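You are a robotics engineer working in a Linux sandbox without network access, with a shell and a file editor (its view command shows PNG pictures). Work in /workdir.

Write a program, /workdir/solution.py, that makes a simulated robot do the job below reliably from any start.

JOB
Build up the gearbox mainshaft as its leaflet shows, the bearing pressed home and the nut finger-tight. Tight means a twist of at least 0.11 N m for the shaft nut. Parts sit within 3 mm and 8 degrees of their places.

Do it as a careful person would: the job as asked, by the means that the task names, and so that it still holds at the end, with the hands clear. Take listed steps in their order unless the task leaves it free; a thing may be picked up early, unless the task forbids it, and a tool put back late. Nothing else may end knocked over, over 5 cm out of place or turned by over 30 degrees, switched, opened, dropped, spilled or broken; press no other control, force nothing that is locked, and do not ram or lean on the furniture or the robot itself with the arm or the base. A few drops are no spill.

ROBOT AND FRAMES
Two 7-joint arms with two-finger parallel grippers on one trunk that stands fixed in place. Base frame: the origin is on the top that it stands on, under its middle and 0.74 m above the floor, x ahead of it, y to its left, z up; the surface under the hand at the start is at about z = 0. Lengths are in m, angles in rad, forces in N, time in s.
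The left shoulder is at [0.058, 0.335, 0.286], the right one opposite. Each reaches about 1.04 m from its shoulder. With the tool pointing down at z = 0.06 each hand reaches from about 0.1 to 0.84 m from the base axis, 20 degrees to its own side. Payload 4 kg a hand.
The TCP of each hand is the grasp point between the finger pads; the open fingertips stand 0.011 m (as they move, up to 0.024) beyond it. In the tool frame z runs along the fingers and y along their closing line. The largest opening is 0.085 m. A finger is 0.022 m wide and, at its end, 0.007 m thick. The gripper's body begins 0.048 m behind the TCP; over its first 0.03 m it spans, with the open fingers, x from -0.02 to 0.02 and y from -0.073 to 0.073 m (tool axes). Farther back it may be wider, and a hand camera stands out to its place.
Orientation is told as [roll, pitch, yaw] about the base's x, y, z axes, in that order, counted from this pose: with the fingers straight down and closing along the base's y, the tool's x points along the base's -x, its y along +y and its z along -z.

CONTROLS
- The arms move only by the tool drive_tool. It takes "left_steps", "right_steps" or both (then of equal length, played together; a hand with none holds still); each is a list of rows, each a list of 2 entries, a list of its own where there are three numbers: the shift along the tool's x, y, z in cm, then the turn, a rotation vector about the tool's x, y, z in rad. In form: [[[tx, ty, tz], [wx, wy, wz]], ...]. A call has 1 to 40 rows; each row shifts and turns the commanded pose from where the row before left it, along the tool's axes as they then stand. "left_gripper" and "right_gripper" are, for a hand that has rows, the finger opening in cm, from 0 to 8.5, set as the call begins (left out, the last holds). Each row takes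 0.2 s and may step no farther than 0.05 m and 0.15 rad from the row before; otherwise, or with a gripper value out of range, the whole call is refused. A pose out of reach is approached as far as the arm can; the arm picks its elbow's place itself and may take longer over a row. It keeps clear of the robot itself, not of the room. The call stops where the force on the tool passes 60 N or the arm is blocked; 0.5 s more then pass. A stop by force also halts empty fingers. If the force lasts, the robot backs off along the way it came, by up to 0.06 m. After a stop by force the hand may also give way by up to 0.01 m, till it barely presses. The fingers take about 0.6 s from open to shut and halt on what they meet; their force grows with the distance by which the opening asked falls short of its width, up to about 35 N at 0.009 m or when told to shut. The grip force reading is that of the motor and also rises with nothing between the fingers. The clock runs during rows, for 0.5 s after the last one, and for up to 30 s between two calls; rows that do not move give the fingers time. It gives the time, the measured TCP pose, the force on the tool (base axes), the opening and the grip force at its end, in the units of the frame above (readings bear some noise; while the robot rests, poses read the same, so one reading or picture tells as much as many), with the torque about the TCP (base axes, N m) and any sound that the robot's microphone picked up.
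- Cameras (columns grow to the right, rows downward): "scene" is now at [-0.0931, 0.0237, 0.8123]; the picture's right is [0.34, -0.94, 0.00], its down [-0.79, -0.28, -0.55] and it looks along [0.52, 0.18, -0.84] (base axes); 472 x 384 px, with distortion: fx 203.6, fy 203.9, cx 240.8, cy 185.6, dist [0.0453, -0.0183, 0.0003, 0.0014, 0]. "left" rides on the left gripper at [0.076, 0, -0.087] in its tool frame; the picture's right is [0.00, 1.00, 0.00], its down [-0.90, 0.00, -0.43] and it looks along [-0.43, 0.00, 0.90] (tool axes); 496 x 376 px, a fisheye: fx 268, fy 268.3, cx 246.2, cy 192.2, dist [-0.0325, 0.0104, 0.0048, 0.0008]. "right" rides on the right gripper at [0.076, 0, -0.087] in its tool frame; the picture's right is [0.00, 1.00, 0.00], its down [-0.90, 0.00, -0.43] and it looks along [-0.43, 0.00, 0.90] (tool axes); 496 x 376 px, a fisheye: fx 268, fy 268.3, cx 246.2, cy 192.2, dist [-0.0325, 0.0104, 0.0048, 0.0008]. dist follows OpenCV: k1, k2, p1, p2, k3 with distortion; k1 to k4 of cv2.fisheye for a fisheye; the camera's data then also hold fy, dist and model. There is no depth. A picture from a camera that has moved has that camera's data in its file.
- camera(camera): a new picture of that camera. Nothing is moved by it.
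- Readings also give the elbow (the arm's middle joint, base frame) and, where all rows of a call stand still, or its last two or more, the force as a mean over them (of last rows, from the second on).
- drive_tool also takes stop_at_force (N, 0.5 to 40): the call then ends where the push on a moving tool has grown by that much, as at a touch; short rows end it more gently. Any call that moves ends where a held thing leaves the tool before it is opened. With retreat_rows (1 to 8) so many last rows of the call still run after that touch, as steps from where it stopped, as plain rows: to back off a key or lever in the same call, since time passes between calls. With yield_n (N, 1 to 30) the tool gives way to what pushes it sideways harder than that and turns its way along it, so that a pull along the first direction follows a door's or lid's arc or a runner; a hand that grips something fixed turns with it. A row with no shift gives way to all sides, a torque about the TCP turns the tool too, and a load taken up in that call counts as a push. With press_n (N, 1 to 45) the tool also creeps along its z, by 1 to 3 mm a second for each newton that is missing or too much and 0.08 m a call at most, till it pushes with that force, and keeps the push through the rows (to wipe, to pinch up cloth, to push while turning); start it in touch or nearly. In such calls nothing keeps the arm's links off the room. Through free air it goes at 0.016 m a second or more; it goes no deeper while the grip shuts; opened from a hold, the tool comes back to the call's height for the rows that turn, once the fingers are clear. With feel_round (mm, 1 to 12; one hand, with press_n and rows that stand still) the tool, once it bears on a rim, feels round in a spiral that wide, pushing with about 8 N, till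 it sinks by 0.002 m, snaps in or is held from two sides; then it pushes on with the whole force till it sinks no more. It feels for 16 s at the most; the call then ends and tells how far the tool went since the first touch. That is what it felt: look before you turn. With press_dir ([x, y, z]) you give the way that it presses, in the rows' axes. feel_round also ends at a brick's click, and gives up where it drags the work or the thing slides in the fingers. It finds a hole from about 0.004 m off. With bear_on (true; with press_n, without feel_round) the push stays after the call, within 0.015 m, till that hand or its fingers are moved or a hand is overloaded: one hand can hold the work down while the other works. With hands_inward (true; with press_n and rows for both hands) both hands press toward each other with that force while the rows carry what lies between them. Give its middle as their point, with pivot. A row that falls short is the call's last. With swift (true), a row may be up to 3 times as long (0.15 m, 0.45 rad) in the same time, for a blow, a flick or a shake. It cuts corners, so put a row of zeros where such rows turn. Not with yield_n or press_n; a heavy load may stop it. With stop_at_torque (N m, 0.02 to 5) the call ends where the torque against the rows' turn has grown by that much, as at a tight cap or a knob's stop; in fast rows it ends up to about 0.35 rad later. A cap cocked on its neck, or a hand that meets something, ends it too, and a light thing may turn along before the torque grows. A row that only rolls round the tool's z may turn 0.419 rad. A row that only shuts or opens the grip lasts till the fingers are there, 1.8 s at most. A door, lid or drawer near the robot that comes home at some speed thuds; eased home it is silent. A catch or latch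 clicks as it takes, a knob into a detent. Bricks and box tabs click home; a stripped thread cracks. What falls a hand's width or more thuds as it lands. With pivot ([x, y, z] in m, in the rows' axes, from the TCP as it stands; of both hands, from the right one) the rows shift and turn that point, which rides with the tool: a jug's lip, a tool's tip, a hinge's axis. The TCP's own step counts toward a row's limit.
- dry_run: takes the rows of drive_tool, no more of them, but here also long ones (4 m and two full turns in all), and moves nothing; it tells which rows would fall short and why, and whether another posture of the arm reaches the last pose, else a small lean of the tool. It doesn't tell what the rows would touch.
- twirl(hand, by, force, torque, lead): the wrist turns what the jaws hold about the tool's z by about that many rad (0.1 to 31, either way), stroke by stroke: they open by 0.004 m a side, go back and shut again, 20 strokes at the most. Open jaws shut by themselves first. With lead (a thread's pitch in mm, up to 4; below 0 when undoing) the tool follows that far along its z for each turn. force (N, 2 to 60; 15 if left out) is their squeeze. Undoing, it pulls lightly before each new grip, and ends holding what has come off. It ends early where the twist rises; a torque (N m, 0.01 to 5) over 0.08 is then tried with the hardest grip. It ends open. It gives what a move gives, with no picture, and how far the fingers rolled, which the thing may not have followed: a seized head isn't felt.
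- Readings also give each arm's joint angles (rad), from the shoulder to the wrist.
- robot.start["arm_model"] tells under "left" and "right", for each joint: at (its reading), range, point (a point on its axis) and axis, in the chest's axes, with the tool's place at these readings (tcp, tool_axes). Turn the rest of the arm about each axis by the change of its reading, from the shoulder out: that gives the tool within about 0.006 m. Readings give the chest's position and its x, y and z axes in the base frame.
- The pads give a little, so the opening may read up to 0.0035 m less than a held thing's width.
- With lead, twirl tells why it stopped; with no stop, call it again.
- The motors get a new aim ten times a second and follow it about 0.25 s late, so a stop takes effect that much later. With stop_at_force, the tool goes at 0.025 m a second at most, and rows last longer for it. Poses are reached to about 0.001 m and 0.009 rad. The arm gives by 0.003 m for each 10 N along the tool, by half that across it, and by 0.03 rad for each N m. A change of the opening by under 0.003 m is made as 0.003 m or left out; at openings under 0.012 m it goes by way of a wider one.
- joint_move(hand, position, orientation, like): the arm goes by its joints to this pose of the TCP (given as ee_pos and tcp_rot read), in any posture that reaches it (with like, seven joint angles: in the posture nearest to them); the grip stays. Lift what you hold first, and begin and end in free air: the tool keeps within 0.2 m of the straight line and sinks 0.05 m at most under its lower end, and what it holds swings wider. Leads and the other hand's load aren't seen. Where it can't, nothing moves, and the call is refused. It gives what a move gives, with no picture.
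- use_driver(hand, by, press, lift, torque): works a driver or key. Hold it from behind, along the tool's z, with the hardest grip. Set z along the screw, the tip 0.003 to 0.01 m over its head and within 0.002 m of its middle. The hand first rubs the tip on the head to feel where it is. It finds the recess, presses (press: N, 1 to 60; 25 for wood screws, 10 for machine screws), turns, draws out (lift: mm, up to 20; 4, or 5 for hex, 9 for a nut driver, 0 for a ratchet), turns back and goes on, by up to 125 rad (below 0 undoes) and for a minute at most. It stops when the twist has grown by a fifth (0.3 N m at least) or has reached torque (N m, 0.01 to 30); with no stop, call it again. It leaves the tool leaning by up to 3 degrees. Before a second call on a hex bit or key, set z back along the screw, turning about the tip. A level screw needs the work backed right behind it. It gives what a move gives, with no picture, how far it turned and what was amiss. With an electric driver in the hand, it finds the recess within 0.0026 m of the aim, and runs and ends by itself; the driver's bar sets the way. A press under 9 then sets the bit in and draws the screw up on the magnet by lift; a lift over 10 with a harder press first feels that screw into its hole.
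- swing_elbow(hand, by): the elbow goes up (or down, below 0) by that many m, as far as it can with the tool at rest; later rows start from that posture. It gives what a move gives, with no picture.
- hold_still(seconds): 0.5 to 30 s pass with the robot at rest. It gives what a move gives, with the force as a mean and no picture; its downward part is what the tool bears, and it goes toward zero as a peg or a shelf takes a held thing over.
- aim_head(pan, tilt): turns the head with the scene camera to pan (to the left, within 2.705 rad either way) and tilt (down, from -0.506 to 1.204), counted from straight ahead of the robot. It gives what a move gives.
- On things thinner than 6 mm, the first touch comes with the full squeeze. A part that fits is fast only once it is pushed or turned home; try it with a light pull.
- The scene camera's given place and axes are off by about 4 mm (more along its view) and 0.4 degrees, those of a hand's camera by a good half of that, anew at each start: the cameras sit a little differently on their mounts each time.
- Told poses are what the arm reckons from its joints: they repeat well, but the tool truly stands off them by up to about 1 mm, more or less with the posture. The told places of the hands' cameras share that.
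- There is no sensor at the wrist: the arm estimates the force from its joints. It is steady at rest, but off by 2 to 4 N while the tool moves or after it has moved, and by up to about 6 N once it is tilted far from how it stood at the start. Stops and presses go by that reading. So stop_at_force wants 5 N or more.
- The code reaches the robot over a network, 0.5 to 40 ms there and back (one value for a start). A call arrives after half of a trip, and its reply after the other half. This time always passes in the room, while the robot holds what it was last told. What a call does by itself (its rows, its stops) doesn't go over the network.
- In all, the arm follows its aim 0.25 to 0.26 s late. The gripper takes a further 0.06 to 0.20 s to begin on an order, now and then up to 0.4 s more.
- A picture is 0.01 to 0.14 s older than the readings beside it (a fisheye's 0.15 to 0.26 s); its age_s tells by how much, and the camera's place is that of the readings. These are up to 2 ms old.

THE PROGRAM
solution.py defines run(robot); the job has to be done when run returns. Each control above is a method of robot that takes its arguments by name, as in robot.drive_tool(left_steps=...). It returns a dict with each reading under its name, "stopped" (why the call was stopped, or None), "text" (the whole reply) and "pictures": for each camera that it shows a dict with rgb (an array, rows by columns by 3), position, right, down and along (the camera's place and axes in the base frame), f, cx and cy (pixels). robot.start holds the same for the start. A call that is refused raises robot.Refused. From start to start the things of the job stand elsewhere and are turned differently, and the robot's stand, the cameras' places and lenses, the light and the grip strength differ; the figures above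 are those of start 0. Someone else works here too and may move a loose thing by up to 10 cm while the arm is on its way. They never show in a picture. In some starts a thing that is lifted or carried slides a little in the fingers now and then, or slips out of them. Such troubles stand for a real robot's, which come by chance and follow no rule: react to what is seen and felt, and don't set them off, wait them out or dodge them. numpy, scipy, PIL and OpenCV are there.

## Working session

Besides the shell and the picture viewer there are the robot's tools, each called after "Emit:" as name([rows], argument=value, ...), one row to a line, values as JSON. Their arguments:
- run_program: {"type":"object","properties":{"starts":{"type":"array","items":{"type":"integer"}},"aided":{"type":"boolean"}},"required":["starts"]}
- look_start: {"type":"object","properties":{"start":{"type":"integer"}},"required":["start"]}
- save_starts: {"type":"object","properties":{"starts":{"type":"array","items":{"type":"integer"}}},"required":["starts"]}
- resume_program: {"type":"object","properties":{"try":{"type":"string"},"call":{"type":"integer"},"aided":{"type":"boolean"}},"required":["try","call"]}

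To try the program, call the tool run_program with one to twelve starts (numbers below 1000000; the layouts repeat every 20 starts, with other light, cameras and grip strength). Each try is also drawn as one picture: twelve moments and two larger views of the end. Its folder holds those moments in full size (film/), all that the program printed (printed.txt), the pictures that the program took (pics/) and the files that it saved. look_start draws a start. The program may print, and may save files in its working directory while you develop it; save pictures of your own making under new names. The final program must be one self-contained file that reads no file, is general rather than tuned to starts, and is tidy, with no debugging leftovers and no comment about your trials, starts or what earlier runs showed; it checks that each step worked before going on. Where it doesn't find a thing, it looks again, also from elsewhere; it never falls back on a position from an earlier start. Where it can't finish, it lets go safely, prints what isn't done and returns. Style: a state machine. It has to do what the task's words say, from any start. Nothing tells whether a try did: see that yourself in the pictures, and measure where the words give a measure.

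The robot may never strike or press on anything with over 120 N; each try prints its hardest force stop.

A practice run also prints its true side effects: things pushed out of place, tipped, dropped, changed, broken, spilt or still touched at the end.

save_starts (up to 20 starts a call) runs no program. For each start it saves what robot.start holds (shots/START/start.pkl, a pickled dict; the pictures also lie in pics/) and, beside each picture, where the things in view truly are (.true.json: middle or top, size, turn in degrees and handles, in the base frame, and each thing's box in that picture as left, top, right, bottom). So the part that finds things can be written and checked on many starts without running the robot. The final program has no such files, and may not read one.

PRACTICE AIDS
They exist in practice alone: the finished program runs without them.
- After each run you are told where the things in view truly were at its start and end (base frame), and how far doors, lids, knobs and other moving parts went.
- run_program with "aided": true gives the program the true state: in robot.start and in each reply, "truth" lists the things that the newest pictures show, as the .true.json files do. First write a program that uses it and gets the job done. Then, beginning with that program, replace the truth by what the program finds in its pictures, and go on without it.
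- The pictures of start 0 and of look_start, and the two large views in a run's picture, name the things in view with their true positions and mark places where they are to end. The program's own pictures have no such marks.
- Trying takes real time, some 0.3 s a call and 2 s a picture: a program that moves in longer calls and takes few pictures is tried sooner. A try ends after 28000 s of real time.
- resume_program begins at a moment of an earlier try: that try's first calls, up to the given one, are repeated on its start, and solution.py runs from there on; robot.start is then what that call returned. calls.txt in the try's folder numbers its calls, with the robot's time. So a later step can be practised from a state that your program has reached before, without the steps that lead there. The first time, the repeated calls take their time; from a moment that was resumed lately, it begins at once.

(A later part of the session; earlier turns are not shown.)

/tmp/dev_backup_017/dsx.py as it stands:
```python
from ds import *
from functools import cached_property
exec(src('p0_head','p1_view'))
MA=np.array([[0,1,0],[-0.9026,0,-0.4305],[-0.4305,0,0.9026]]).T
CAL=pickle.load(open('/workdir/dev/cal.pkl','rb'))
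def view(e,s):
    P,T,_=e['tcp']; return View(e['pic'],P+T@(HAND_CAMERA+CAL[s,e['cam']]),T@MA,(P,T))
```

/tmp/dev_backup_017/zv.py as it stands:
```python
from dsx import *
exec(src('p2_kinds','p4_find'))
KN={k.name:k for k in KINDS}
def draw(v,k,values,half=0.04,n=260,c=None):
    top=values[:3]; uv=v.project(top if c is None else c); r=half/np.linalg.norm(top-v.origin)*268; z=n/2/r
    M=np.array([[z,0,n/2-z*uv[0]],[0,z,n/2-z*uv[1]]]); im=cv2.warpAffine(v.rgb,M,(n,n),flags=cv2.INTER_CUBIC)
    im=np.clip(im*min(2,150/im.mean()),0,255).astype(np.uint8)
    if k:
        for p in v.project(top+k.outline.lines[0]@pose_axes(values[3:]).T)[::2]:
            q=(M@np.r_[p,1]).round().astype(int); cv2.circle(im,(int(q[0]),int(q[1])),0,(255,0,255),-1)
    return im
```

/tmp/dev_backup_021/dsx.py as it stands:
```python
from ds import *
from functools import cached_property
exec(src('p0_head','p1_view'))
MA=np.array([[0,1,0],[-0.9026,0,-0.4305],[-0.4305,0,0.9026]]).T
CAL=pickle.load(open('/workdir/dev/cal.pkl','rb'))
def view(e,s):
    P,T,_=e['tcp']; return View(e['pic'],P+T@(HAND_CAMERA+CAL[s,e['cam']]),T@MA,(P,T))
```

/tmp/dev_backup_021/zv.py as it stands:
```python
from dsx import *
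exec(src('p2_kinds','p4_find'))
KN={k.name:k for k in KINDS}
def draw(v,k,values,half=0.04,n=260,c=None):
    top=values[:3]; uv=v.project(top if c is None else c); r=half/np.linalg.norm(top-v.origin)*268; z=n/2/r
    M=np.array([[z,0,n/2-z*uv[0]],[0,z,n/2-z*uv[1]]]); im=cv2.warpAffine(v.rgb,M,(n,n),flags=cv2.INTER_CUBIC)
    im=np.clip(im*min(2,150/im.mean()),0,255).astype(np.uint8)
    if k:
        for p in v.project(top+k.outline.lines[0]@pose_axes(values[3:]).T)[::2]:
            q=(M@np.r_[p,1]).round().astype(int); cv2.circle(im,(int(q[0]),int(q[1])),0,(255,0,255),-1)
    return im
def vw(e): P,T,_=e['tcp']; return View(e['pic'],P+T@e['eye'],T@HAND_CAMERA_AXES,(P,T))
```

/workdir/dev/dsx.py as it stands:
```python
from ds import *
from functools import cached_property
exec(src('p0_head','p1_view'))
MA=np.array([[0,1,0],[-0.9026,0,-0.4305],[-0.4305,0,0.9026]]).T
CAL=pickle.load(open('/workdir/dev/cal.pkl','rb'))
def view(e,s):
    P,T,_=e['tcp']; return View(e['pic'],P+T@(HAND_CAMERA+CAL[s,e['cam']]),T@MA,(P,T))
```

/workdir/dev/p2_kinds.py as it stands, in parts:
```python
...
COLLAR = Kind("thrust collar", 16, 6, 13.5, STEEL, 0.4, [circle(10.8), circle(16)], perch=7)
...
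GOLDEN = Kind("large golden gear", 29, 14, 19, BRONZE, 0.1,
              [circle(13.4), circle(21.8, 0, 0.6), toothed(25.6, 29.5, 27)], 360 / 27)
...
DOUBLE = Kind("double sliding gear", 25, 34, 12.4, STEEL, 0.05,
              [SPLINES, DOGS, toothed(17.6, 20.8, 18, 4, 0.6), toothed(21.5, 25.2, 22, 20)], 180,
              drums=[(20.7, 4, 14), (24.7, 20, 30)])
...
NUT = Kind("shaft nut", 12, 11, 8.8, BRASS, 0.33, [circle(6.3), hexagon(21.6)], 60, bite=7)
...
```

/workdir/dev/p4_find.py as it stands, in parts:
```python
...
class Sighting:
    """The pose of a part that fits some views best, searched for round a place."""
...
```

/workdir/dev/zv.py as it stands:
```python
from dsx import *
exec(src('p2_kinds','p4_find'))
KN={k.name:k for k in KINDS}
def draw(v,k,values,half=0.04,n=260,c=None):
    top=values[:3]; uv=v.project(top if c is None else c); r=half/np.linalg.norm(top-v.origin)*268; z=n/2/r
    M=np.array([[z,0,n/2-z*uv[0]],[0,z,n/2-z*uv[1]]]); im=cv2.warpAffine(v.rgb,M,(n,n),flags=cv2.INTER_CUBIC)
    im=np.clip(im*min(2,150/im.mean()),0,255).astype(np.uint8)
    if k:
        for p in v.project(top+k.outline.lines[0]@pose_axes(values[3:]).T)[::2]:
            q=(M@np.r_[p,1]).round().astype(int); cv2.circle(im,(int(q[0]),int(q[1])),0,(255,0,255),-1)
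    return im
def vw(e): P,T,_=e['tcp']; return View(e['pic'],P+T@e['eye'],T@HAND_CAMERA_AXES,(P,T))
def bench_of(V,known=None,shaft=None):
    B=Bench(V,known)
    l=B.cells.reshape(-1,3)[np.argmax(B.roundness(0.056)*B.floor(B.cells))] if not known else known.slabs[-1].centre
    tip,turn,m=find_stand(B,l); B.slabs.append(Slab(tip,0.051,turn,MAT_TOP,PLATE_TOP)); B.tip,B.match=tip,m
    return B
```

Emit:
run_program(starts=[101,104,106,110,111,112,113,115,116,117,118,119], aided=true)

```text
start 101: the program ran to its end; ended at 438 s after 261 calls; force stops 0; side effects: none; picture: runs/022_start101/film.png
truly, at the start (base frame, m): thrust collar middle [0.36, 0.485, 0.022], turned -90.0 degrees; bronze bush middle [0.149, 0.363, 0.02], turned 39.0 degrees; large golden gear middle [0.25, 0.41, 0.019], turned -118.0 degrees; thrust collar middle [0.36, 0.423, 0.022], turned -90.0 degrees; double sliding gear middle [0.094, 0.43, 0.02], turned -2.0 degrees; thrust collar middle [0.308, 0.122, 0.015], turned -119.0 degrees; bronze bush middle [0.126, 0.183, 0.02], turned 77.0 degrees; black gear middle [0.159, 0.073, 0.019], turned 131.0 degrees; small splined gear middle [0.279, 0.057, 0.019], turned 155.0 degrees; thrust collar middle [0.36, 0.015, 0.022], turned -90.0 degrees; seal sleeve middle [0.336, 0.34, 0.017], turned 161.0 degrees; ball bearing middle [0.145, 0.292, 0.018], turned -167.0 degrees; shaft nut middle [0.533, 0.027, 0.006], turned -117.0 degrees; spark plug middle [0.387, 0.592, 0.048], turned -90.0 degrees; dowel pin middle [0.387, 0.63, 0.021], turned -90.0 degrees; burnt armature middle [0.34, -0.104, 0.06], turned -90.0 degrees
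truly, at the end (base frame, m): thrust collar middle [0.36, 0.485, 0.022], turned -90.0 degrees; bronze bush middle [0.149, 0.363, 0.02], turned 39.0 degrees; large golden gear middle [0.25, 0.41, 0.019], turned -118.0 degrees; thrust collar middle [0.36, 0.423, 0.022], turned -90.0 degrees; double sliding gear middle [0.094, 0.43, 0.02], turned -2.0 degrees; thrust collar middle [0.308, 0.122, 0.015], turned -119.0 degrees; bronze bush middle [0.126, 0.183, 0.02], turned 77.0 degrees; black gear middle [0.159, 0.073, 0.019], turned 131.0 degrees; small splined gear middle [0.279, 0.057, 0.019], turned 155.0 degrees; thrust collar middle [0.36, 0.015, 0.022], turned -90.0 degrees; seal sleeve middle [0.336, 0.34, 0.017], turned 161.0 degrees; ball bearing middle [0.145, 0.292, 0.018], turned -167.0 degrees; shaft nut middle [0.533, 0.027, 0.006], turned -117.0 degrees; end cover middle [0.195, -0.11, 0.014], turned -90.0 degrees; burnt armature middle [0.34, -0.104, 0.06], turned -90.0 degrees; armature stand middle [0.34, -0.14, 0.015], turned -90.0 degrees
thrust collar: something else lies there
thrust collar: out of reach
bronze bush: something else lies there
bronze bush: something else lies there
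bronze bush: something else lies there
black gear: something else lies there
double sliding gear: something else lies there
small splined gear: something else lies there
small splined gear: something else lies there
seal sleeve: something else lies there
seal sleeve: something else lies there
shaft nut: something else lies there
shaft nut: something else lies there

start 104: the program ran to its end; ended at 640 s after 179 calls; force stops 0; side effects: none; picture: runs/022_start104/film.png
truly, at the start (base frame, m): thrust collar middle [0.264, 0.404, 0.015], turned -126.0 degrees; bronze bush middle [0.418, 0.401, 0.008], turned 45.0 degrees; large golden gear middle [0.187, 0.505, 0.019], turned 165.0 degrees; thrust collar middle [0.263, 0.469, 0.015], turned -80.0 degrees; double sliding gear middle [0.381, 0.329, 0.029], turned -134.0 degrees; thrust collar middle [0.36, 0.127, 0.022], turned -90.0 degrees; bronze bush middle [0.2, 0.412, 0.02], turned 32.0 degrees; black gear middle [0.283, 0.155, 0.019], turned -10.0 degrees; small splined gear middle [0.175, 0.102, 0.019], turned 3.0 degrees; thrust collar middle [0.36, 0.065, 0.022], turned -90.0 degrees; seal sleeve middle [0.345, 0.216, 0.017], turned 52.0 degrees; ball bearing middle [0.107, 0.417, 0.014], turned 163.0 degrees; shaft nut middle [0.191, 0.199, 0.018], turned -162.0 degrees; burnt armature middle [0.34, -0.054, 0.06], turned -90.0 degrees; new armature middle [0.34, -0.126, 0.06], turned -90.0 degrees; armature stand middle [0.34, -0.09, 0.015], turned -90.0 degrees
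truly, at the end (base frame, m): thrust collar middle [0.264, 0.404, 0.015], turned -126.0 degrees; bronze bush middle [0.418, 0.401, 0.008], turned 45.0 degrees; large golden gear middle [0.187, 0.505, 0.019], turned 165.0 degrees; thrust collar middle [0.34, 0.436, 0.015], turned -78.0 degrees; double sliding gear middle [0.381, 0.329, 0.029], turned -134.0 degrees; thrust collar middle [0.36, 0.127, 0.022], turned -90.0 degrees; bronze bush middle [0.2, 0.412, 0.02], turned 32.0 degrees; black gear middle [0.283, 0.155, 0.019], turned -10.0 degrees; small splined gear middle [0.175, 0.102, 0.019], turned 3.0 degrees; thrust collar middle [0.36, 0.065, 0.022], turned -90.0 degrees; seal sleeve middle [0.345, 0.216, 0.017], turned 52.0 degrees; ball bearing middle [0.107, 0.417, 0.014], turned 163.0 degrees; shaft nut middle [0.191, 0.199, 0.018], turned -162.0 degrees; cam carrier middle [0.255, 0.688, 0.009], turned -90.0 degrees; cam carrier middle [0.255, 0.74, 0.009], turned -90.0 degrees; carrier nut middle [0.255, 0.63, 0.006], turned -90.0 degrees
thrust collar: something else lies there
thrust collar: something else lies there
bronze bush: something else lies there
large golden gear: something else lies there
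black gear: something else lies there
double sliding gear: something else lies there
ball bearing: is not as it was seen
seal sleeve: something else lies there
shaft nut: something else lies there

start 106: the program ran to its end; ended at 668 s after 179 calls; force stops 0; side effects: none; picture: runs/022_start106/film.png
truly, at the start (base frame, m): thrust collar middle [0.35, 0.409, 0.015], turned -83.0 degrees; bronze bush middle [0.332, 0.508, 0.008], turned 6.0 degrees; large golden gear middle [0.329, 0.338, 0.019], turned 159.0 degrees; thrust collar middle [0.41, 0.373, 0.022], turned -90.0 degrees; double sliding gear middle [0.387, 0.085, 0.029], turned -91.0 degrees; thrust collar middle [0.356, 0.004, 0.015], turned -54.0 degrees; bronze bush middle [0.469, 0.06, 0.008], turned -156.0 degrees; black gear middle [0.149, 0.153, 0.015], turned 153.0 degrees; small splined gear middle [0.151, 0.022, 0.014], turned 30.0 degrees; thrust collar middle [0.41, -0.035, 0.022], turned -90.0 degrees; seal sleeve middle [0.475, 0.347, 0.005], turned -50.0 degrees; ball bearing middle [0.189, 0.289, 0.018], turned -149.0 degrees; shaft nut middle [0.252, 0.022, 0.018], turned -83.0 degrees; spark plug middle [0.437, 0.542, 0.048], turned -90.0 degrees; dowel pin middle [0.437, 0.618, 0.021], turned -90.0 degrees; dowel pin middle [0.437, 0.58, 0.021], turned -90.0 degrees
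truly, at the end (base frame, m): thrust collar middle [0.35, 0.409, 0.015], turned -83.0 degrees; bronze bush middle [0.332, 0.508, 0.008], turned 6.0 degrees; large golden gear middle [0.329, 0.338, 0.019], turned 159.0 degrees; thrust collar middle [0.41, 0.373, 0.022], turned -90.0 degrees; double sliding gear middle [0.387, 0.085, 0.029], turned -91.0 degrees; thrust collar middle [0.356, 0.004, 0.015], turned -54.0 degrees; bronze bush middle [0.469, 0.06, 0.008], turned -156.0 degrees; black gear middle [0.149, 0.153, 0.015], turned 153.0 degrees; small splined gear middle [0.151, 0.022, 0.014], turned 30.0 degrees; thrust collar middle [0.41, -0.035, 0.022], turned -90.0 degrees; seal sleeve middle [0.475, 0.347, 0.005], turned -50.0 degrees; ball bearing middle [0.189, 0.289, 0.018], turned -149.0 degrees; shaft nut middle [0.252, 0.022, 0.018], turned -83.0 degrees; cam carrier middle [0.305, 0.588, 0.009], turned -90.0 degrees; carrier nut middle [0.36, 0.53, 0.006], turned -90.0 degrees; dowel pin middle [0.437, 0.58, 0.021], turned -90.0 degrees
thrust collar: something else lies there
thrust collar: something else lies there
thrust collar: something else lies there
black gear: something else lies there
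small splined gear: something else lies there
seal sleeve: something else lies there
shaft nut: something else lies there

start 110: the program did not end by itself; ended at 169 s after 106 calls; force stops 0; side effects: none; picture: runs/022_start110/film.png
truly, at the start (base frame, m): thrust collar middle [0.46, 0.485, 0.022], turned -90.0 degrees; bronze bush middle [0.297, 0.341, 0.02], turned -78.0 degrees; large golden gear middle [0.346, 0.404, 0.019], turned -6.0 degrees; thrust collar middle [0.418, 0.423, 0.015], turned -89.0 degrees; double sliding gear middle [0.518, 0.446, 0.02], turned -96.0 degrees; thrust collar middle [0.375, 0.055, 0.015], turned -64.0 degrees; bronze bush middle [0.432, 0.349, 0.02], turned -37.0 degrees; black gear middle [0.521, -0.055, 0.007], turned 5.0 degrees; small splined gear middle [0.527, 0.106, 0.007], turned 10.0 degrees; thrust collar middle [0.46, 0.015, 0.022], turned -90.0 degrees; seal sleeve middle [0.14, 0.316, 0.005], turned 4.0 degrees; ball bearing middle [0.527, 0.284, 0.006], turned -104.0 degrees; shaft nut middle [0.349, 0.113, 0.018], turned -55.0 degrees; burnt armature middle [0.44, -0.104, 0.06], turned -90.0 degrees; new armature middle [0.44, -0.176, 0.06], turned -90.0 degrees; end cover middle [0.295, -0.11, 0.014], turned -90.0 degrees
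truly, at the end (base frame, m): thrust collar middle [0.46, 0.485, 0.022], turned -90.0 degrees; bronze bush middle [0.297, 0.341, 0.02], turned -78.0 degrees; large golden gear middle [0.346, 0.404, 0.019], turned -6.0 degrees; thrust collar middle [0.418, 0.423, 0.015], turned -89.0 degrees; double sliding gear middle [0.518, 0.446, 0.02], turned -96.0 degrees; thrust collar middle [0.375, 0.055, 0.015], turned -64.0 degrees; bronze bush middle [0.432, 0.349, 0.02], turned -37.0 degrees; black gear middle [0.521, -0.055, 0.007], turned 5.0 degrees; small splined gear middle [0.527, 0.106, 0.007], turned 10.0 degrees; thrust collar middle [0.46, 0.015, 0.022], turned -90.0 degrees; seal sleeve middle [0.14, 0.316, 0.005], turned 4.0 degrees; ball bearing middle [0.527, 0.284, 0.006], turned -104.0 degrees; shaft nut middle [0.349, 0.113, 0.018], turned -55.0 degrees; end cover middle [0.295, -0.11, 0.014], turned -90.0 degrees; brush plate middle [0.295, -0.205, 0.006], turned -90.0 degrees; burnt armature middle [0.44, -0.104, 0.06], turned -90.0 degrees
thrust collar: something else lies there
thrust collar: something else lies there
bronze bush: something else lies there
bronze bush: something else lies there

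start 111: the program ran to its end; ended at 435 s after 193 calls; force stops 0; side effects: none; picture: runs/022_start111/film.png
truly, at the start (base frame, m): thrust collar middle [0.318, 0.472, 0.015], turned -99.0 degrees; bronze bush middle [0.145, 0.19, 0.008], turned 67.0 degrees; large golden gear middle [0.306, 0.559, 0.013], turned -84.0 degrees; thrust collar middle [0.41, 0.423, 0.022], turned -90.0 degrees; double sliding gear middle [0.268, 0.095, 0.029], turned -12.0 degrees; thrust collar middle [0.361, 0.029, 0.015], turned -84.0 degrees; bronze bush middle [0.28, 0.031, 0.02], turned 52.0 degrees; black gear middle [0.411, 0.15, 0.019], turned -103.0 degrees; small splined gear middle [0.211, 0.224, 0.019], turned 71.0 degrees; thrust collar middle [0.41, 0.016, 0.022], turned -88.0 degrees; seal sleeve middle [0.284, 0.366, 0.017], turned 113.0 degrees; ball bearing middle [0.361, 0.365, 0.018], turned 94.0 degrees; shaft nut middle [0.086, 0.247, 0.006], turned -144.0 degrees; burnt armature middle [0.39, -0.104, 0.06], turned -90.0 degrees; new armature middle [0.39, -0.176, 0.06], turned -90.0 degrees; armature stand middle [0.39, -0.14, 0.015], turned -90.0 degrees
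truly, at the end (base frame, m): thrust collar middle [0.318, 0.472, 0.015], turned -99.0 degrees; bronze bush middle [0.145, 0.19, 0.008], turned 67.0 degrees; large golden gear middle [0.306, 0.559, 0.013], turned -84.0 degrees; thrust collar middle [0.41, 0.423, 0.022], turned -90.0 degrees; double sliding gear middle [0.268, 0.095, 0.029], turned -12.0 degrees; thrust collar middle [0.361, 0.029, 0.015], turned -84.0 degrees; bronze bush middle [0.28, 0.031, 0.02], turned 52.0 degrees; black gear middle [0.367, 0.125, 0.019], turned -103.0 degrees; small splined gear middle [0.211, 0.224, 0.019], turned 71.0 degrees; thrust collar middle [0.41, 0.016, 0.022], turned -88.0 degrees; seal sleeve middle [0.284, 0.366, 0.017], turned 113.0 degrees; ball bearing middle [0.361, 0.365, 0.018], turned 94.0 degrees; shaft nut middle [0.086, 0.247, 0.006], turned -144.0 degrees; cam carrier middle [0.305, 0.638, 0.009], turned -90.0 degrees; carrier nut middle [0.25, 0.58, 0.006], turned -90.0 degrees; carrier nut middle [0.302, 0.593, 0.006], turned -90.0 degrees
thrust collar: something else lies there
thrust collar: something else lies there
thrust collar: something else lies there
bronze bush: something else lies there
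black gear: something else lies there
double sliding gear: something else lies there
double sliding gear: something else lies there
small splined gear: has been moved
ball bearing: something else lies there
shaft nut: something else lies there

start 112: the program ran to its end; ended at 679 s after 301 calls; force stops 0; side effects: none; picture: runs/022_start112/film.png
truly, at the start (base frame, m): thrust collar middle [0.346, 0.478, 0.015], turned -69.0 degrees; bronze bush middle [0.404, 0.159, 0.02], turned 8.0 degrees; large golden gear middle [0.51, 0.232, 0.015], turned 141.0 degrees; thrust collar middle [0.46, 0.423, 0.022], turned -90.0 degrees; double sliding gear middle [0.276, 0.395, 0.029], turned 119.0 degrees; thrust collar middle [0.46, 0.077, 0.022], turned -90.0 degrees; bronze bush middle [0.201, 0.242, 0.013], turned 35.0 degrees; black gear middle [0.53, -0.017, 0.007], turned 170.0 degrees; small splined gear middle [0.265, 0.293, 0.019], turned 46.0 degrees; thrust collar middle [0.423, 0.015, 0.015], turned -91.0 degrees; seal sleeve middle [0.455, 0.14, 0.017], turned 54.0 degrees; ball bearing middle [0.377, 0.365, 0.018], turned 18.0 degrees; shaft nut middle [0.26, 0.205, 0.018], turned 59.0 degrees; spark plug middle [0.487, 0.592, 0.048], turned -90.0 degrees; cam carrier middle [0.355, 0.638, 0.009], turned -90.0 degrees; dowel pin middle [0.487, 0.63, 0.021], turned -90.0 degrees
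truly, at the end (base frame, m): thrust collar middle [0.346, 0.478, 0.015], turned -69.0 degrees; bronze bush middle [0.404, 0.159, 0.02], turned 8.0 degrees; large golden gear middle [0.51, 0.232, 0.015], turned 141.0 degrees; thrust collar middle [0.46, 0.423, 0.022], turned -90.0 degrees; double sliding gear middle [0.276, 0.395, 0.029], turned 119.0 degrees; thrust collar middle [0.46, 0.077, 0.022], turned -90.0 degrees; bronze bush middle [0.201, 0.242, 0.013], turned 35.0 degrees; black gear middle [0.53, -0.017, 0.007], turned 170.0 degrees; small splined gear middle [0.265, 0.293, 0.019], turned 46.0 degrees; thrust collar middle [0.423, 0.015, 0.015], turned -91.0 degrees; seal sleeve middle [0.455, 0.14, 0.017], turned 54.0 degrees; ball bearing middle [0.377, 0.365, 0.018], turned 18.0 degrees; shaft nut middle [0.26, 0.205, 0.018], turned 59.0 degrees; end cover middle [0.295, -0.11, 0.014], turned -90.0 degrees; brush plate middle [0.295, -0.205, 0.006], turned -90.0 degrees; burnt armature middle [0.44, -0.104, 0.06], turned -90.0 degrees
thrust collar: something else lies there
thrust collar: something else lies there
thrust collar: something else lies there
bronze bush: something else lies there
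large golden gear: something else lies there
black gear: something else lies there
double sliding gear: something else lies there
double sliding gear: out of reach
double sliding gear: out of reach
small splined gear: something else lies there
ball bearing: something else lies there
shaft nut: something else lies there

start 113: the program ran to its end; ended at 378 s after 185 calls; force stops 0; side effects: none; picture: runs/022_start113/film.png
truly, at the start (base frame, m): thrust collar middle [0.343, 0.455, 0.015], turned -86.0 degrees; bronze bush middle [0.205, 0.265, 0.02], turned -150.0 degrees; large golden gear middle [0.344, 0.358, 0.019], turned 108.0 degrees; thrust collar middle [0.41, 0.423, 0.022], turned -90.0 degrees; double sliding gear middle [0.436, 0.197, 0.029], turned 134.0 degrees; thrust collar middle [0.355, 0.015, 0.015], turned -82.0 degrees; bronze bush middle [0.258, 0.395, 0.02], turned 20.0 degrees; black gear middle [0.476, -0.028, 0.007], turned 49.0 degrees; small splined gear middle [0.244, 0.052, 0.019], turned 98.0 degrees; thrust collar middle [0.312, 0.076, 0.015], turned -82.0 degrees; seal sleeve middle [0.209, 0.176, 0.017], turned -69.0 degrees; ball bearing middle [0.149, 0.126, 0.012], turned 111.0 degrees; shaft nut middle [0.279, 0.128, 0.018], turned 6.0 degrees; spark plug middle [0.437, 0.592, 0.048], turned -90.0 degrees; dowel pin middle [0.437, 0.63, 0.021], turned -90.0 degrees; dowel pin middle [0.437, 0.668, 0.021], turned -90.0 degrees
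truly, at the end (base frame, m): thrust collar middle [0.343, 0.455, 0.015], turned -86.0 degrees; bronze bush middle [0.205, 0.265, 0.02], turned -150.0 degrees; large golden gear middle [0.344, 0.358, 0.019], turned 108.0 degrees; thrust collar middle [0.41, 0.423, 0.022], turned -90.0 degrees; double sliding gear middle [0.436, 0.197, 0.029], turned 134.0 degrees; thrust collar middle [0.355, 0.015, 0.015], turned -82.0 degrees; bronze bush middle [0.258, 0.395, 0.02], turned 20.0 degrees; black gear middle [0.476, -0.028, 0.007], turned 49.0 degrees; small splined gear middle [0.244, 0.052, 0.019], turned 98.0 degrees; thrust collar middle [0.312, 0.076, 0.015], turned -82.0 degrees; seal sleeve middle [0.209, 0.176, 0.017], turned -69.0 degrees; ball bearing middle [0.149, 0.126, 0.012], turned 111.0 degrees; shaft nut middle [0.279, 0.128, 0.018], turned 6.0 degrees; cam carrier middle [0.305, 0.638, 0.009], turned -90.0 degrees; cam carrier middle [0.305, 0.69, 0.009], turned -90.0 degrees; carrier nut middle [0.305, 0.58, 0.006], turned -90.0 degrees
thrust collar: something else lies there
thrust collar: something else lies there
thrust collar: something else lies there
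bronze bush: something else lies there
black gear: something else lies there
ball bearing: something else lies there
shaft nut: something else lies there

start 115: the program ran to its end; ended at 348 s after 171 calls; force stops 0; side effects: none; picture: runs/022_start115/film.png
truly, at the start (base frame, m): thrust collar middle [0.356, 0.608, 0.015], turned -94.0 degrees; bronze bush middle [0.15, 0.604, 0.008], turned -135.0 degrees; large golden gear middle [0.197, 0.708, 0.007], turned 23.0 degrees; thrust collar middle [0.371, 0.553, 0.015], turned -56.0 degrees; double sliding gear middle [0.146, 0.454, 0.022], turned 71.0 degrees; thrust collar middle [0.359, 0.251, 0.015], turned -99.0 degrees; bronze bush middle [0.35, 0.306, 0.02], turned -120.0 degrees; black gear middle [0.421, 0.417, 0.019], turned -31.0 degrees; small splined gear middle [0.465, 0.135, 0.007], turned 26.0 degrees; thrust collar middle [0.356, 0.187, 0.015], turned -84.0 degrees; seal sleeve middle [0.479, 0.238, 0.005], turned 94.0 degrees; ball bearing middle [0.295, 0.571, 0.018], turned 81.0 degrees; shaft nut middle [0.266, 0.313, 0.018], turned 44.0 degrees; burnt armature middle [0.39, 0.046, 0.06], turned -90.0 degrees; new armature middle [0.39, -0.026, 0.06], turned -90.0 degrees; armature stand middle [0.39, 0.01, 0.015], turned -90.0 degrees
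truly, at the end (base frame, m): thrust collar middle [0.356, 0.608, 0.015], turned -94.0 degrees; bronze bush middle [0.15, 0.604, 0.008], turned -135.0 degrees; large golden gear middle [0.197, 0.708, 0.007], turned 23.0 degrees; thrust collar middle [0.371, 0.553, 0.015], turned -56.0 degrees; double sliding gear middle [0.146, 0.454, 0.022], turned 71.0 degrees; thrust collar middle [0.359, 0.251, 0.015], turned -99.0 degrees; bronze bush middle [0.35, 0.306, 0.02], turned -120.0 degrees; black gear middle [0.421, 0.417, 0.019], turned -31.0 degrees; small splined gear middle [0.465, 0.135, 0.007], turned 26.0 degrees; thrust collar middle [0.356, 0.187, 0.015], turned -84.0 degrees; seal sleeve middle [0.479, 0.238, 0.005], turned 94.0 degrees; ball bearing middle [0.295, 0.571, 0.018], turned 81.0 degrees; shaft nut middle [0.266, 0.313, 0.018], turned 44.0 degrees; carrier nut middle [0.19, 0.78, 0.006], turned -90.0 degrees; carrier nut middle [0.214, 0.747, 0.006], turned -80.0 degrees; cam carrier middle [0.305, 0.788, 0.009], turned -90.0 degrees
thrust collar: something else lies there
thrust collar: something else lies there
thrust collar: something else lies there
double sliding gear: is not as it was seen
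double sliding gear: something else lies there
shaft nut: something else lies there

start 116: the program ran to its end; ended at 667 s after 199 calls; force stops 0; side effects: none; picture: runs/022_start116/film.png
truly, at the start (base frame, m): thrust collar middle [0.36, 0.485, 0.022], turned -90.0 degrees; bronze bush middle [0.173, 0.292, 0.02], turned -109.0 degrees; large golden gear middle [0.131, 0.45, 0.019], turned 145.0 degrees; thrust collar middle [0.3, 0.378, 0.015], turned -85.0 degrees; double sliding gear middle [0.256, 0.461, 0.029], turned 99.0 degrees; thrust collar middle [0.309, 0.13, 0.015], turned -120.0 degrees; bronze bush middle [0.408, -0.02, 0.008], turned 125.0 degrees; black gear middle [0.279, 0.045, 0.019], turned -173.0 degrees; small splined gear middle [0.168, 0.139, 0.019], turned -50.0 degrees; thrust collar middle [0.36, 0.015, 0.022], turned -90.0 degrees; seal sleeve middle [0.178, -0.017, 0.017], turned 148.0 degrees; ball bearing middle [0.362, 0.326, 0.018], turned -100.0 degrees; shaft nut middle [0.158, 0.049, 0.018], turned -86.0 degrees; spark plug middle [0.387, 0.592, 0.048], turned -90.0 degrees; dowel pin middle [0.387, 0.63, 0.021], turned -90.0 degrees; dowel pin middle [0.387, 0.668, 0.021], turned -90.0 degrees
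truly, at the end (base frame, m): thrust collar middle [0.36, 0.485, 0.022], turned -90.0 degrees; bronze bush middle [0.173, 0.292, 0.02], turned -109.0 degrees; large golden gear middle [0.131, 0.45, 0.019], turned 145.0 degrees; thrust collar middle [0.3, 0.378, 0.015], turned -85.0 degrees; double sliding gear middle [0.256, 0.461, 0.029], turned 99.0 degrees; thrust collar middle [0.309, 0.13, 0.015], turned -120.0 degrees; bronze bush middle [0.408, -0.02, 0.008], turned 125.0 degrees; black gear middle [0.279, 0.045, 0.019], turned -173.0 degrees; small splined gear middle [0.168, 0.139, 0.019], turned -50.0 degrees; thrust collar middle [0.36, 0.015, 0.022], turned -90.0 degrees; seal sleeve middle [0.178, -0.017, 0.017], turned 148.0 degrees; ball bearing middle [0.362, 0.326, 0.018], turned -100.0 degrees; shaft nut middle [0.158, 0.049, 0.018], turned -86.0 degrees; dowel pin middle [0.387, 0.668, 0.021], turned -90.0 degrees; dowel pin middle [0.387, 0.63, 0.021], turned -90.0 degrees; pin stand middle [0.387, 0.63, 0.012], turned -90.0 degrees
thrust collar: something else lies there
thrust collar: something else lies there
bronze bush: something else lies there
large golden gear: something else lies there
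black gear: something else lies there
black gear: something else lies there
double sliding gear: something else lies there
small splined gear: something else lies there
small splined gear: something else lies there
shaft nut: something else lies there

start 117: the program ran to its end; ended at 644 s after 177 calls; force stops 0; side effects: none; picture: runs/022_start117/film.png
truly, at the start (base frame, m): thrust collar middle [0.41, 0.585, 0.022], turned -90.0 degrees; bronze bush middle [0.431, 0.341, 0.02], turned -29.0 degrees; large golden gear middle [0.295, 0.515, 0.019], turned -158.0 degrees; thrust collar middle [0.356, 0.439, 0.015], turned -91.0 degrees; double sliding gear middle [0.494, 0.622, 0.017], turned -56.0 degrees; thrust collar middle [0.41, 0.177, 0.022], turned -90.0 degrees; bronze bush middle [0.186, 0.354, 0.02], turned -60.0 degrees; black gear middle [0.148, 0.18, 0.014], turned -115.0 degrees; small splined gear middle [0.327, 0.144, 0.019], turned -88.0 degrees; thrust collar middle [0.41, 0.115, 0.022], turned -90.0 degrees; seal sleeve middle [0.453, 0.253, 0.011], turned 54.0 degrees; ball bearing middle [0.321, 0.206, 0.018], turned 25.0 degrees; shaft nut middle [0.412, 0.473, 0.018], turned 134.0 degrees; gearbox mainshaft middle [0.315, 0.35, 0.104], turned -90.0 degrees; burnt armature middle [0.39, -0.004, 0.06], turned -90.0 degrees; mainshaft leaflet middle [0.598, 0.321, 0.133], turned -88.0 degrees
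truly, at the end (base frame, m): thrust collar middle [0.41, 0.585, 0.022], turned -90.0 degrees; bronze bush middle [0.431, 0.341, 0.02], turned -29.0 degrees; large golden gear middle [0.22, 0.477, 0.019], turned -161.0 degrees; thrust collar middle [0.356, 0.439, 0.015], turned -91.0 degrees; double sliding gear middle [0.494, 0.622, 0.017], turned -56.0 degrees; thrust collar middle [0.41, 0.177, 0.022], turned -90.0 degrees; bronze bush middle [0.186, 0.354, 0.02], turned -60.0 degrees; black gear middle [0.148, 0.18, 0.014], turned -115.0 degrees; small splined gear middle [0.327, 0.144, 0.019], turned -88.0 degrees; thrust collar middle [0.41, 0.115, 0.022], turned -90.0 degrees; seal sleeve middle [0.453, 0.253, 0.011], turned 54.0 degrees; ball bearing middle [0.321, 0.206, 0.018], turned 25.0 degrees; shaft nut middle [0.412, 0.473, 0.018], turned 134.0 degrees; end cover middle [0.245, -0.01, 0.014], turned -90.0 degrees; burnt armature middle [0.39, -0.004, 0.06], turned -90.0 degrees; armature stand middle [0.39, -0.04, 0.015], turned -90.0 degrees
thrust collar: something else lies there
bronze bush: something else lies there
bronze bush: something else lies there
large golden gear: has been moved
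large golden gear: something else lies there
black gear: something else lies there
double sliding gear: something else lies there
ball bearing: something else lies there
seal sleeve: is not as it was seen
seal sleeve: something else lies there
shaft nut: something else lies there

start 118: the program ran to its end; ended at 651 s after 197 calls; force stops 0; side effects: none; picture: runs/022_start118/film.png
truly, at the start (base frame, m): thrust collar middle [0.371, 0.222, 0.015], turned -75.0 degrees; bronze bush middle [0.415, 0.149, 0.02], turned -87.0 degrees; large golden gear middle [0.334, -0.137, 0.019], turned -49.0 degrees; thrust collar middle [0.35, 0.126, 0.015], turned -77.0 degrees; double sliding gear middle [0.191, -0.134, 0.02], turned -136.0 degrees; thrust collar middle [0.427, -0.107, 0.015], turned -119.0 degrees; bronze bush middle [0.262, -0.067, 0.02], turned 15.0 degrees; black gear middle [0.343, -0.252, 0.019], turned -172.0 degrees; small splined gear middle [0.278, 0.107, 0.019], turned 17.0 degrees; thrust collar middle [0.409, -0.194, 0.015], turned -82.0 degrees; seal sleeve middle [0.627, -0.192, 0.005], turned 5.0 degrees; ball bearing middle [0.354, 0.336, 0.014], turned -102.0 degrees; shaft nut middle [0.274, 0.032, 0.018], turned -89.0 degrees; spark plug middle [0.487, 0.342, 0.048], turned -90.0 degrees; mainshaft leaflet middle [0.618, 0.082, 0.133], turned -88.0 degrees; burnt armature middle [0.44, -0.354, 0.06], turned -90.0 degrees
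truly, at the end (base frame, m): thrust collar middle [0.371, 0.222, 0.015], turned -75.0 degrees; bronze bush middle [0.415, 0.149, 0.02], turned -87.0 degrees; large golden gear middle [0.334, -0.137, 0.019], turned -49.0 degrees; thrust collar middle [0.35, 0.126, 0.015], turned -77.0 degrees; double sliding gear middle [0.191, -0.134, 0.02], turned -136.0 degrees; thrust collar middle [0.427, -0.107, 0.015], turned -119.0 degrees; bronze bush middle [0.262, -0.067, 0.02], turned 15.0 degrees; black gear middle [0.343, -0.252, 0.019], turned -172.0 degrees; small splined gear middle [0.278, 0.107, 0.019], turned 17.0 degrees; thrust collar middle [0.409, -0.194, 0.015], turned -82.0 degrees; seal sleeve middle [0.627, -0.192, 0.005], turned 5.0 degrees; ball bearing middle [0.354, 0.336, 0.014], turned -102.0 degrees; shaft nut middle [0.274, 0.032, 0.018], turned -89.0 degrees; cam carrier middle [0.355, 0.388, 0.009], turned -90.0 degrees; cam carrier middle [0.355, 0.44, 0.009], turned -90.0 degrees; carrier nut middle [0.355, 0.33, 0.006], turned -90.0 degrees
thrust collar: something else lies there
thrust collar: something else lies there
thrust collar: something else lies there
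thrust collar: something else lies there
bronze bush: something else lies there
large golden gear: something else lies there
black gear: something else lies there
double sliding gear: something else lies there
double sliding gear: something else lies there
ball bearing: something else lies there
shaft nut: something else lies there
shaft nut: something else lies there

start 119: the program ran to its end; ended at 377 s after 181 calls; force stops 0; side effects: none; picture: runs/022_start119/film.png
truly, at the start (base frame, m): thrust collar middle [0.31, 0.22, 0.015], turned -75.0 degrees; bronze bush middle [0.13, 0.129, 0.008], turned -112.0 degrees; large golden gear middle [0.437, 0.01, 0.019], turned -151.0 degrees; thrust collar middle [0.341, 0.144, 0.015], turned -115.0 degrees; double sliding gear middle [0.313, -0.07, 0.029], turned 43.0 degrees; thrust collar middle [0.399, -0.074, 0.015], turned -79.0 degrees; bronze bush middle [0.397, -0.245, 0.008], turned -114.0 degrees; black gear middle [0.176, -0.186, 0.019], turned -123.0 degrees; small splined gear middle [0.211, 0.137, 0.019], turned 14.0 degrees; thrust collar middle [0.374, -0.177, 0.015], turned -101.0 degrees; seal sleeve middle [0.213, -0.014, 0.017], turned 5.0 degrees; ball bearing middle [0.363, 0.366, 0.013], turned -47.0 degrees; shaft nut middle [0.307, -0.174, 0.018], turned -34.0 degrees; burnt armature middle [0.39, -0.304, 0.06], turned -90.0 degrees; new armature middle [0.39, -0.376, 0.06], turned -90.0 degrees; mainshaft leaflet middle [0.612, 0.014, 0.133], turned -92.0 degrees
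truly, at the end (base frame, m): thrust collar middle [0.31, 0.22, 0.015], turned -75.0 degrees; bronze bush middle [0.13, 0.129, 0.008], turned -112.0 degrees; large golden gear middle [0.437, 0.01, 0.019], turned -151.0 degrees; thrust collar middle [0.341, 0.144, 0.015], turned -115.0 degrees; double sliding gear middle [0.313, -0.07, 0.029], turned 43.0 degrees; thrust collar middle [0.399, -0.074, 0.015], turned -79.0 degrees; bronze bush middle [0.397, -0.245, 0.008], turned -114.0 degrees; black gear middle [0.176, -0.186, 0.019], turned -123.0 degrees; small splined gear middle [0.211, 0.137, 0.019], turned 14.0 degrees; thrust collar middle [0.374, -0.177, 0.015], turned -101.0 degrees; seal sleeve middle [0.213, -0.014, 0.017], turned 5.0 degrees; ball bearing middle [0.363, 0.366, 0.013], turned -47.0 degrees; shaft nut middle [0.307, -0.174, 0.018], turned -34.0 degrees; end cover middle [0.245, -0.31, 0.014], turned -90.0 degrees; brush plate middle [0.245, -0.405, 0.006], turned -90.0 degrees; burnt armature middle [0.39, -0.304, 0.06], turned -90.0 degrees
thrust collar: something else lies there
thrust collar: something else lies there
thrust collar: something else lies there
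thrust collar: something else lies there
large golden gear: something else lies there
black gear: something else lies there
double sliding gear: out of reach
small splined gear: something else lies there
shaft nut: something else lies there
```

```bash
cd /workdir/runs; tail -n 5 022_start110/printed.txt | cut -c1-200; tail -n 6 022_start110/debug.txt | cut -c1-200; tail -n 3 022_start110/calls.txt | cut -c1-300; ls -la 022_start110; grep -B7 FAILED 022*/debug.txt | cut -c5-180; grep -h "tried\|none play" 022*/debug.txt | tr -d ' ' | tr '\n' ' '
```

```text
thrust collar: something else lies there
thrust collar: something else lies there
bronze bush: something else lies there
bronze bush: something else lies there
     grasp left [0.346 0.404 0.032] heading 2.21 tilt 0.0 lean 0.0 cost 1.2
     hover merit 0.55 [0.346 0.404 0.019] tilt 0 err [-0.2 -0.1  0.3] true tilt 0
     grasp left [0.346 0.404 0.033] heading 2.21 tilt 0.0 lean 0.0 cost 1.2
     CAND large golden gear 1 None [ 0.296 -0.205  0.005] 0.011
     grasp left [ 0.296 -0.205  0.021] heading -1.96 tilt 0.0 lean 0.0 cost 1.5
     look merit 0.23 [ 0.293 -0.204  0.007] tilt 0 err [ -52.8 -608.5  -11.6] true tilt 0
104 161.1 s dry_run
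105 169.2 s drive_tool
106 169.2 s camera
total 1512
drwxr-xr-x  4 agent agent    4096 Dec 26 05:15 .
drwxr-xr-x 71 agent agent    4096 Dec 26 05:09 ..
-rw-r--r--  1 agent agent    2010 Jan  1  1970 calls.txt
-rw-r--r--  1 agent agent    4679 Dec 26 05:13 debug.txt
-rw-r--r--  1 agent agent       0 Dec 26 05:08 dry.txt
drwxr-xr-x  2 agent agent    4096 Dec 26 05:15 film
-rw-r--r--  1 agent agent 1433835 Jan  1  1970 film.png
drwxr-xr-x  2 agent agent    4096 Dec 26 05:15 pics
-rw-r--r--  1 agent agent     160 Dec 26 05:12 printed.txt
-rw-r--r--  1 agent agent   74850 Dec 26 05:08 solution.py
start104/debug.txt-     grasp left [0.107 0.427 0.034] heading 0.6 tilt -0.8 lean 0.54 cost 8.0
start104/debug.txt-     look merit 0.76 [0.107 0.417 0.015] tilt 26 err [-0.3 -0.2  0.5] true tilt 27
start104/debug.txt-     grasp left [0.103 0.426 0.036] heading 0.9 tilt -0.8 lean 0.67 cost 7.8
start104/debug.txt-     hover merit 0.54 [0.107 0.416 0.013] tilt 27 err [ 0.2 -0.7 -1. ] true tilt 27
start104/debug.txt-     grasp left [0.111 0.424 0.034] heading 0.39 tilt -1.0 lean 0.63 cost 7.7
start104/debug.txt-     hover merit 0.45 [0.107 0.417 0.014] tilt 27 err [-0.  -0.4  0. ] true tilt 27
start104/debug.txt-     SETBACK is not as it was seen
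start104/debug.txt:     FAILED ball bearing [0.109 0.419 0.013]

start111/debug.txt-     grasp left [ 0.246 -0.202  0.021] heading 1.06 tilt 0.0 lean 0.0 cost 1.8
start111/debug.txt-     look merit 0.14 [ 0.245 -0.207  0.006] tilt 0 err [ -60.9 -766.    -6.6] true tilt 11
start111/debug.txt-     candidates [0.38, 0.02, 0.01, -0.09, -0.21]
start111/debug.txt-     CAND black gear 0 black gear [0.412 0.15  0.02 ] 0.376
start111/debug.txt-     grasp left [0.412 0.15  0.034] heading 1.08 tilt 0.0 lean 0.0 cost 1.2
start111/debug.txt-     look merit -0.41 [0.4   0.143 0.035] tilt 44 err [32.7 17.8 15.5] true tilt 0
start111/debug.txt-     SETBACK something else lies there
start111/debug.txt:     FAILED black gear [0.412 0.15  0.02 ]

start112/debug.txt-     look merit -0.08 [0.298 0.688 0.013] tilt 34 err [ 97.4 445.8  -0.1] true tilt 30
start112/debug.txt-     SETBACK something else lies there
start112/debug.txt-     candidates [0.18, 0.05, -0.08, -0.27, -0.31]
start112/debug.txt-     CAND large golden gear 0 large golden gear [0.507 0.234 0.014] 0.182
start112/debug.txt-     grasp left [0.511 0.234 0.029] heading -2.64 tilt -0.4 lean 0.2 cost 4.0
start112/debug.txt-     look merit 0.06 [0.51  0.232 0.017] tilt 11 err [-0.   0.2  2.1] true tilt 17
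start112/debug.txt-     SETBACK something else lies there
start112/debug.txt:     FAILED large golden gear [0.507 0.234 0.014]

start115/debug.txt-     candidates [0.22, 0.14, 0.07, 0.0, -0.03]
start115/debug.txt-     CAND double sliding gear 0 double sliding gear [0.147 0.453 0.022] 0.222
start115/debug.txt-     grasp left [0.138 0.459 0.051] heading -2.53 tilt 0.6 lean 0.41 cost 5.4
start115/debug.txt-     look merit 0.19 [0.147 0.455 0.021] tilt 20 err [ 0.7  1.1 -0.6] true tilt 26
start115/debug.txt-     grasp left [0.148 0.458 0.051] heading 0.24 tilt -0.8 lean 0.48 cost 5.4
start115/debug.txt-     hover merit 0.23 [0.146 0.455 0.022] tilt 25 err [-0.2  1.2  0. ] true tilt 26
start115/debug.txt-     SETBACK is not as it was seen
start115/debug.txt:     FAILED double sliding gear [0.147 0.453 0.022]

start117/debug.txt-     look merit -0.14 [0.247 0.739 0.012] tilt 90 err [ 61.1 384.5  -7.6] true tilt 0
start117/debug.txt-     SETBACK something else lies there
start117/debug.txt-     candidates [0.43, 0.03, -0.25, -0.26, -0.33]
start117/debug.txt-     CAND large golden gear 0 large golden gear [0.296 0.515 0.018] 0.428
start117/debug.txt-     grasp left [0.296 0.515 0.032] heading 2.92 tilt 0.0 lean 0.0 cost 1.2
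start117/debug.txt-     look merit -1.4 [0.289 0.506 0.019] tilt 0 err [69.3 28.7  0.2] true tilt 0
start117/debug.txt-     SETBACK has been moved
start117/debug.txt:     FAILED large golden gear [0.296 0.515 0.018]

start117/debug.txt-     candidates [0.47, 0.43, 0.29, 0.2, 0.16]
start117/debug.txt-     CAND seal sleeve 1 seal sleeve [0.453 0.255 0.013] 0.434
start117/debug.txt-     grasp left [0.457 0.253 0.036] heading -2.7 tilt -0.4 lean 0.2 cost 6.0
start117/debug.txt-     look merit 0.58 [0.452 0.253 0.012] tilt 45 err [-0.5 -0.   0.7] true tilt 44
start117/debug.txt-     grasp left [0.455 0.245 0.035] heading -2.83 tilt -1.0 lean 0.45 cost 7.7
start117/debug.txt-     hover merit 0.44 [0.453 0.253 0.011] tilt 47 err [-0.5 -0.2  0.4] true tilt 44
start117/debug.txt-     SETBACK is not as it was seen
start117/debug.txt:     FAILED seal sleeve [0.453 0.255 0.013]
tried1 noneplayable60 tried3 tried4 tried2 tried1 tried2 tried4 tried2 tried1 tried5 tried15 tried6 tried16 tried53 tried1 tried2 noneplayable0 noneplayable6 tried3 tried3 tried1 tried2 tried2 tried1 tried1 tried1 tried3 tried1 tried1 tried1 tried6 tried1 tried7 tried1 noneplayable6 
```

```bash
cd /workdir/dev; export OMP_NUM_THREADS=1 OPENBLAS_NUM_THREADS=1; cat > prof.py <<'E'
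from zv import *
import cProfile,pstats,time
cv2.setNumThreads(1)
L=log('022_start113'); t0=time.time(); B=bench_of([vw(e) for e in L if e['state'] in('survey0','survey')][:8]); print(time.time()-t0)
e=[e for e in L if e['state']=='inspect'][0]; v=vw(e)
pr=cProfile.Profile(); pr.enable()
for k in (COLLAR,NUT,DOUBLE,GOLDEN): t0=time.time(); Sighting(k,[v],B,e['place'],0.012); print(k.name,time.time()-t0)
pr.disable(); pstats.Stats(pr).sort_stats('tottime').print_stats(9)
E
python3 prof.py | cut -c1-140 | grep -v '^$'; head -c 1500 ../runs/022_start101/dry.txt; echo; cut -d"'" -f8- ../runs/022*/dry.txt | sed 's/[0-9.-]\+//g' | cut -c1-200 | sort | uniq -c | sort -rn | head -8
```

```text
10.026000738143921
thrust collar 1.6530604362487793
shaft nut 1.9651603698730469
double sliding gear 2.8284764289855957
large golden gear 0.6999416351318359
         156465 function calls (156439 primitive calls) in 7.147 seconds
   Ordered by: internal time
   List reduced from 230 to 9 due to restriction <9>
   ncalls  tottime  percall  cumtime  percall filename:lineno(function)
     5924    1.408    0.000    1.408    0.000 {method 'reduce' of 'numpy.ufunc' objects}
     1448    1.117    0.001    1.181    0.001 <string>:106(project)
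     1726    0.834    0.000    0.834    0.000 <string>:155(margins)
      611    0.438    0.001    2.823    0.005 <string>:330(gap)
     1448    0.387    0.000    0.387    0.000 {remap}
      914    0.305    0.000    1.708    0.002 <string>:145(follows)
      314    0.301    0.001    1.608    0.005 <string>:48(match)
       14    0.205    0.015    0.205    0.015 {GaussianBlur}
      414    0.169    0.000    1.040    0.003 <string>:73(see_through)
{'state': 'inspect', 'step': 0} [0.381 0.559 0.078] h=-1.83 lean=[ 0. -0.  0.] n=39 'left hand would fall short: row 37, 38, 39 (row 37: joint 1, 7 at its end (1 is at the shoulder); short by 0.033 m and 0.0 rad; another posture of the arm reaches the last pose)'
{'state': 'inspect', 'step': 0} [0.313 0.692 0.037] h=-1.30 lean=[ 0.219  0.157 -0.   ] n=30 'left hand would fall short: row 23, 24, 25, 26, 27, 28, 29, 30 (row 23: joint 1 at its end (1 is at the shoulder); short by 0.006 m and 0.0 rad; another posture of the arm reaches the last pose)'
{'state': 'inspect', 'step': 0} [0.317 0.694 0.037] h=-0.82 lean=[ 0.072  0.414 -0.   ] n=33 'left hand would fall short: row 24, 25, 26, 27, 28, 29, 30, 31, 32, 33 (row 24: joint 1 at its end (1 is at the shoulder); short by 0.013 m and 0.017 rad; another posture of the arm reaches the last pose)'
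{'state': 'inspect', 'step': 0} [0.312 0.692 0.037] h=-1.53 lean=[ 0.243  0.01  -0.   ] n=28 'left hand would fall short: row 23, 24, 25, 26, 27, 28 (row 23: joint 1, 7 at its end (1 is at the shoulder); short by 0.01 m and 0.0 rad; another posture of the arm reaches the last pose)'
{'state': 'inspect', 'step': 0} [0.315 0.693 0.037] h=-1.06 lean=[ 0.161  0.294 -0.   ] n=31 'left hand would fall short: row 24, 25, 26, 27, 28, 29, 30, 31 (row 24: joint 1 at its end (1 is at the shoulder); short by 0.045 m and 0.017 rad; another posture of the arm reaches the last pose)'
{'state': 'inspect', 'step': 0} [0.312 0.698 0.036] h=-1.29 lean=[-0.0
     18 left hand would fall short: row , , , , , , , , ,  (row : joint  at its end ( is at the shoulder); short by  m and  rad; another posture of the arm reaches the last pose)'
     18 left hand would fall short: row , , , , ,  (row : joint  at its end ( is at the shoulder); short by  m and  rad; another posture of the arm reaches the last pose)'
     18 left hand would fall short: row  (row : joint  at its end ( is at the shoulder); short by  m and  rad; another posture of the arm reaches the last pose)'
     14 left hand would fall short: row , , , , , , ,  (row : joint  at its end ( is at the shoulder); short by  m and  rad; another posture of the arm reaches the last pose)'
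     13 left hand would fall short: row , , , , , , , ,  (row : joint  at its end ( is at the shoulder); short by  m and  rad; another posture of the arm reaches the last pose)'
     12 left hand would fall short: row , , , , , , , , , , , , ,  (row : joint ,  at its end ( is at the shoulder); short by  m and  rad; another posture of the arm reaches the last pose)'
     10 left hand would fall short: row , , , , , ,  (row : joint  at its end ( is at the shoulder); short by  m and  rad; another posture of the arm reaches the last pose)'
     10 left hand would fall short: row , , , ,  (row : joint  at its end ( is at the shoulder); short by  m and  rad; another posture of the arm reaches the last pose)'
```

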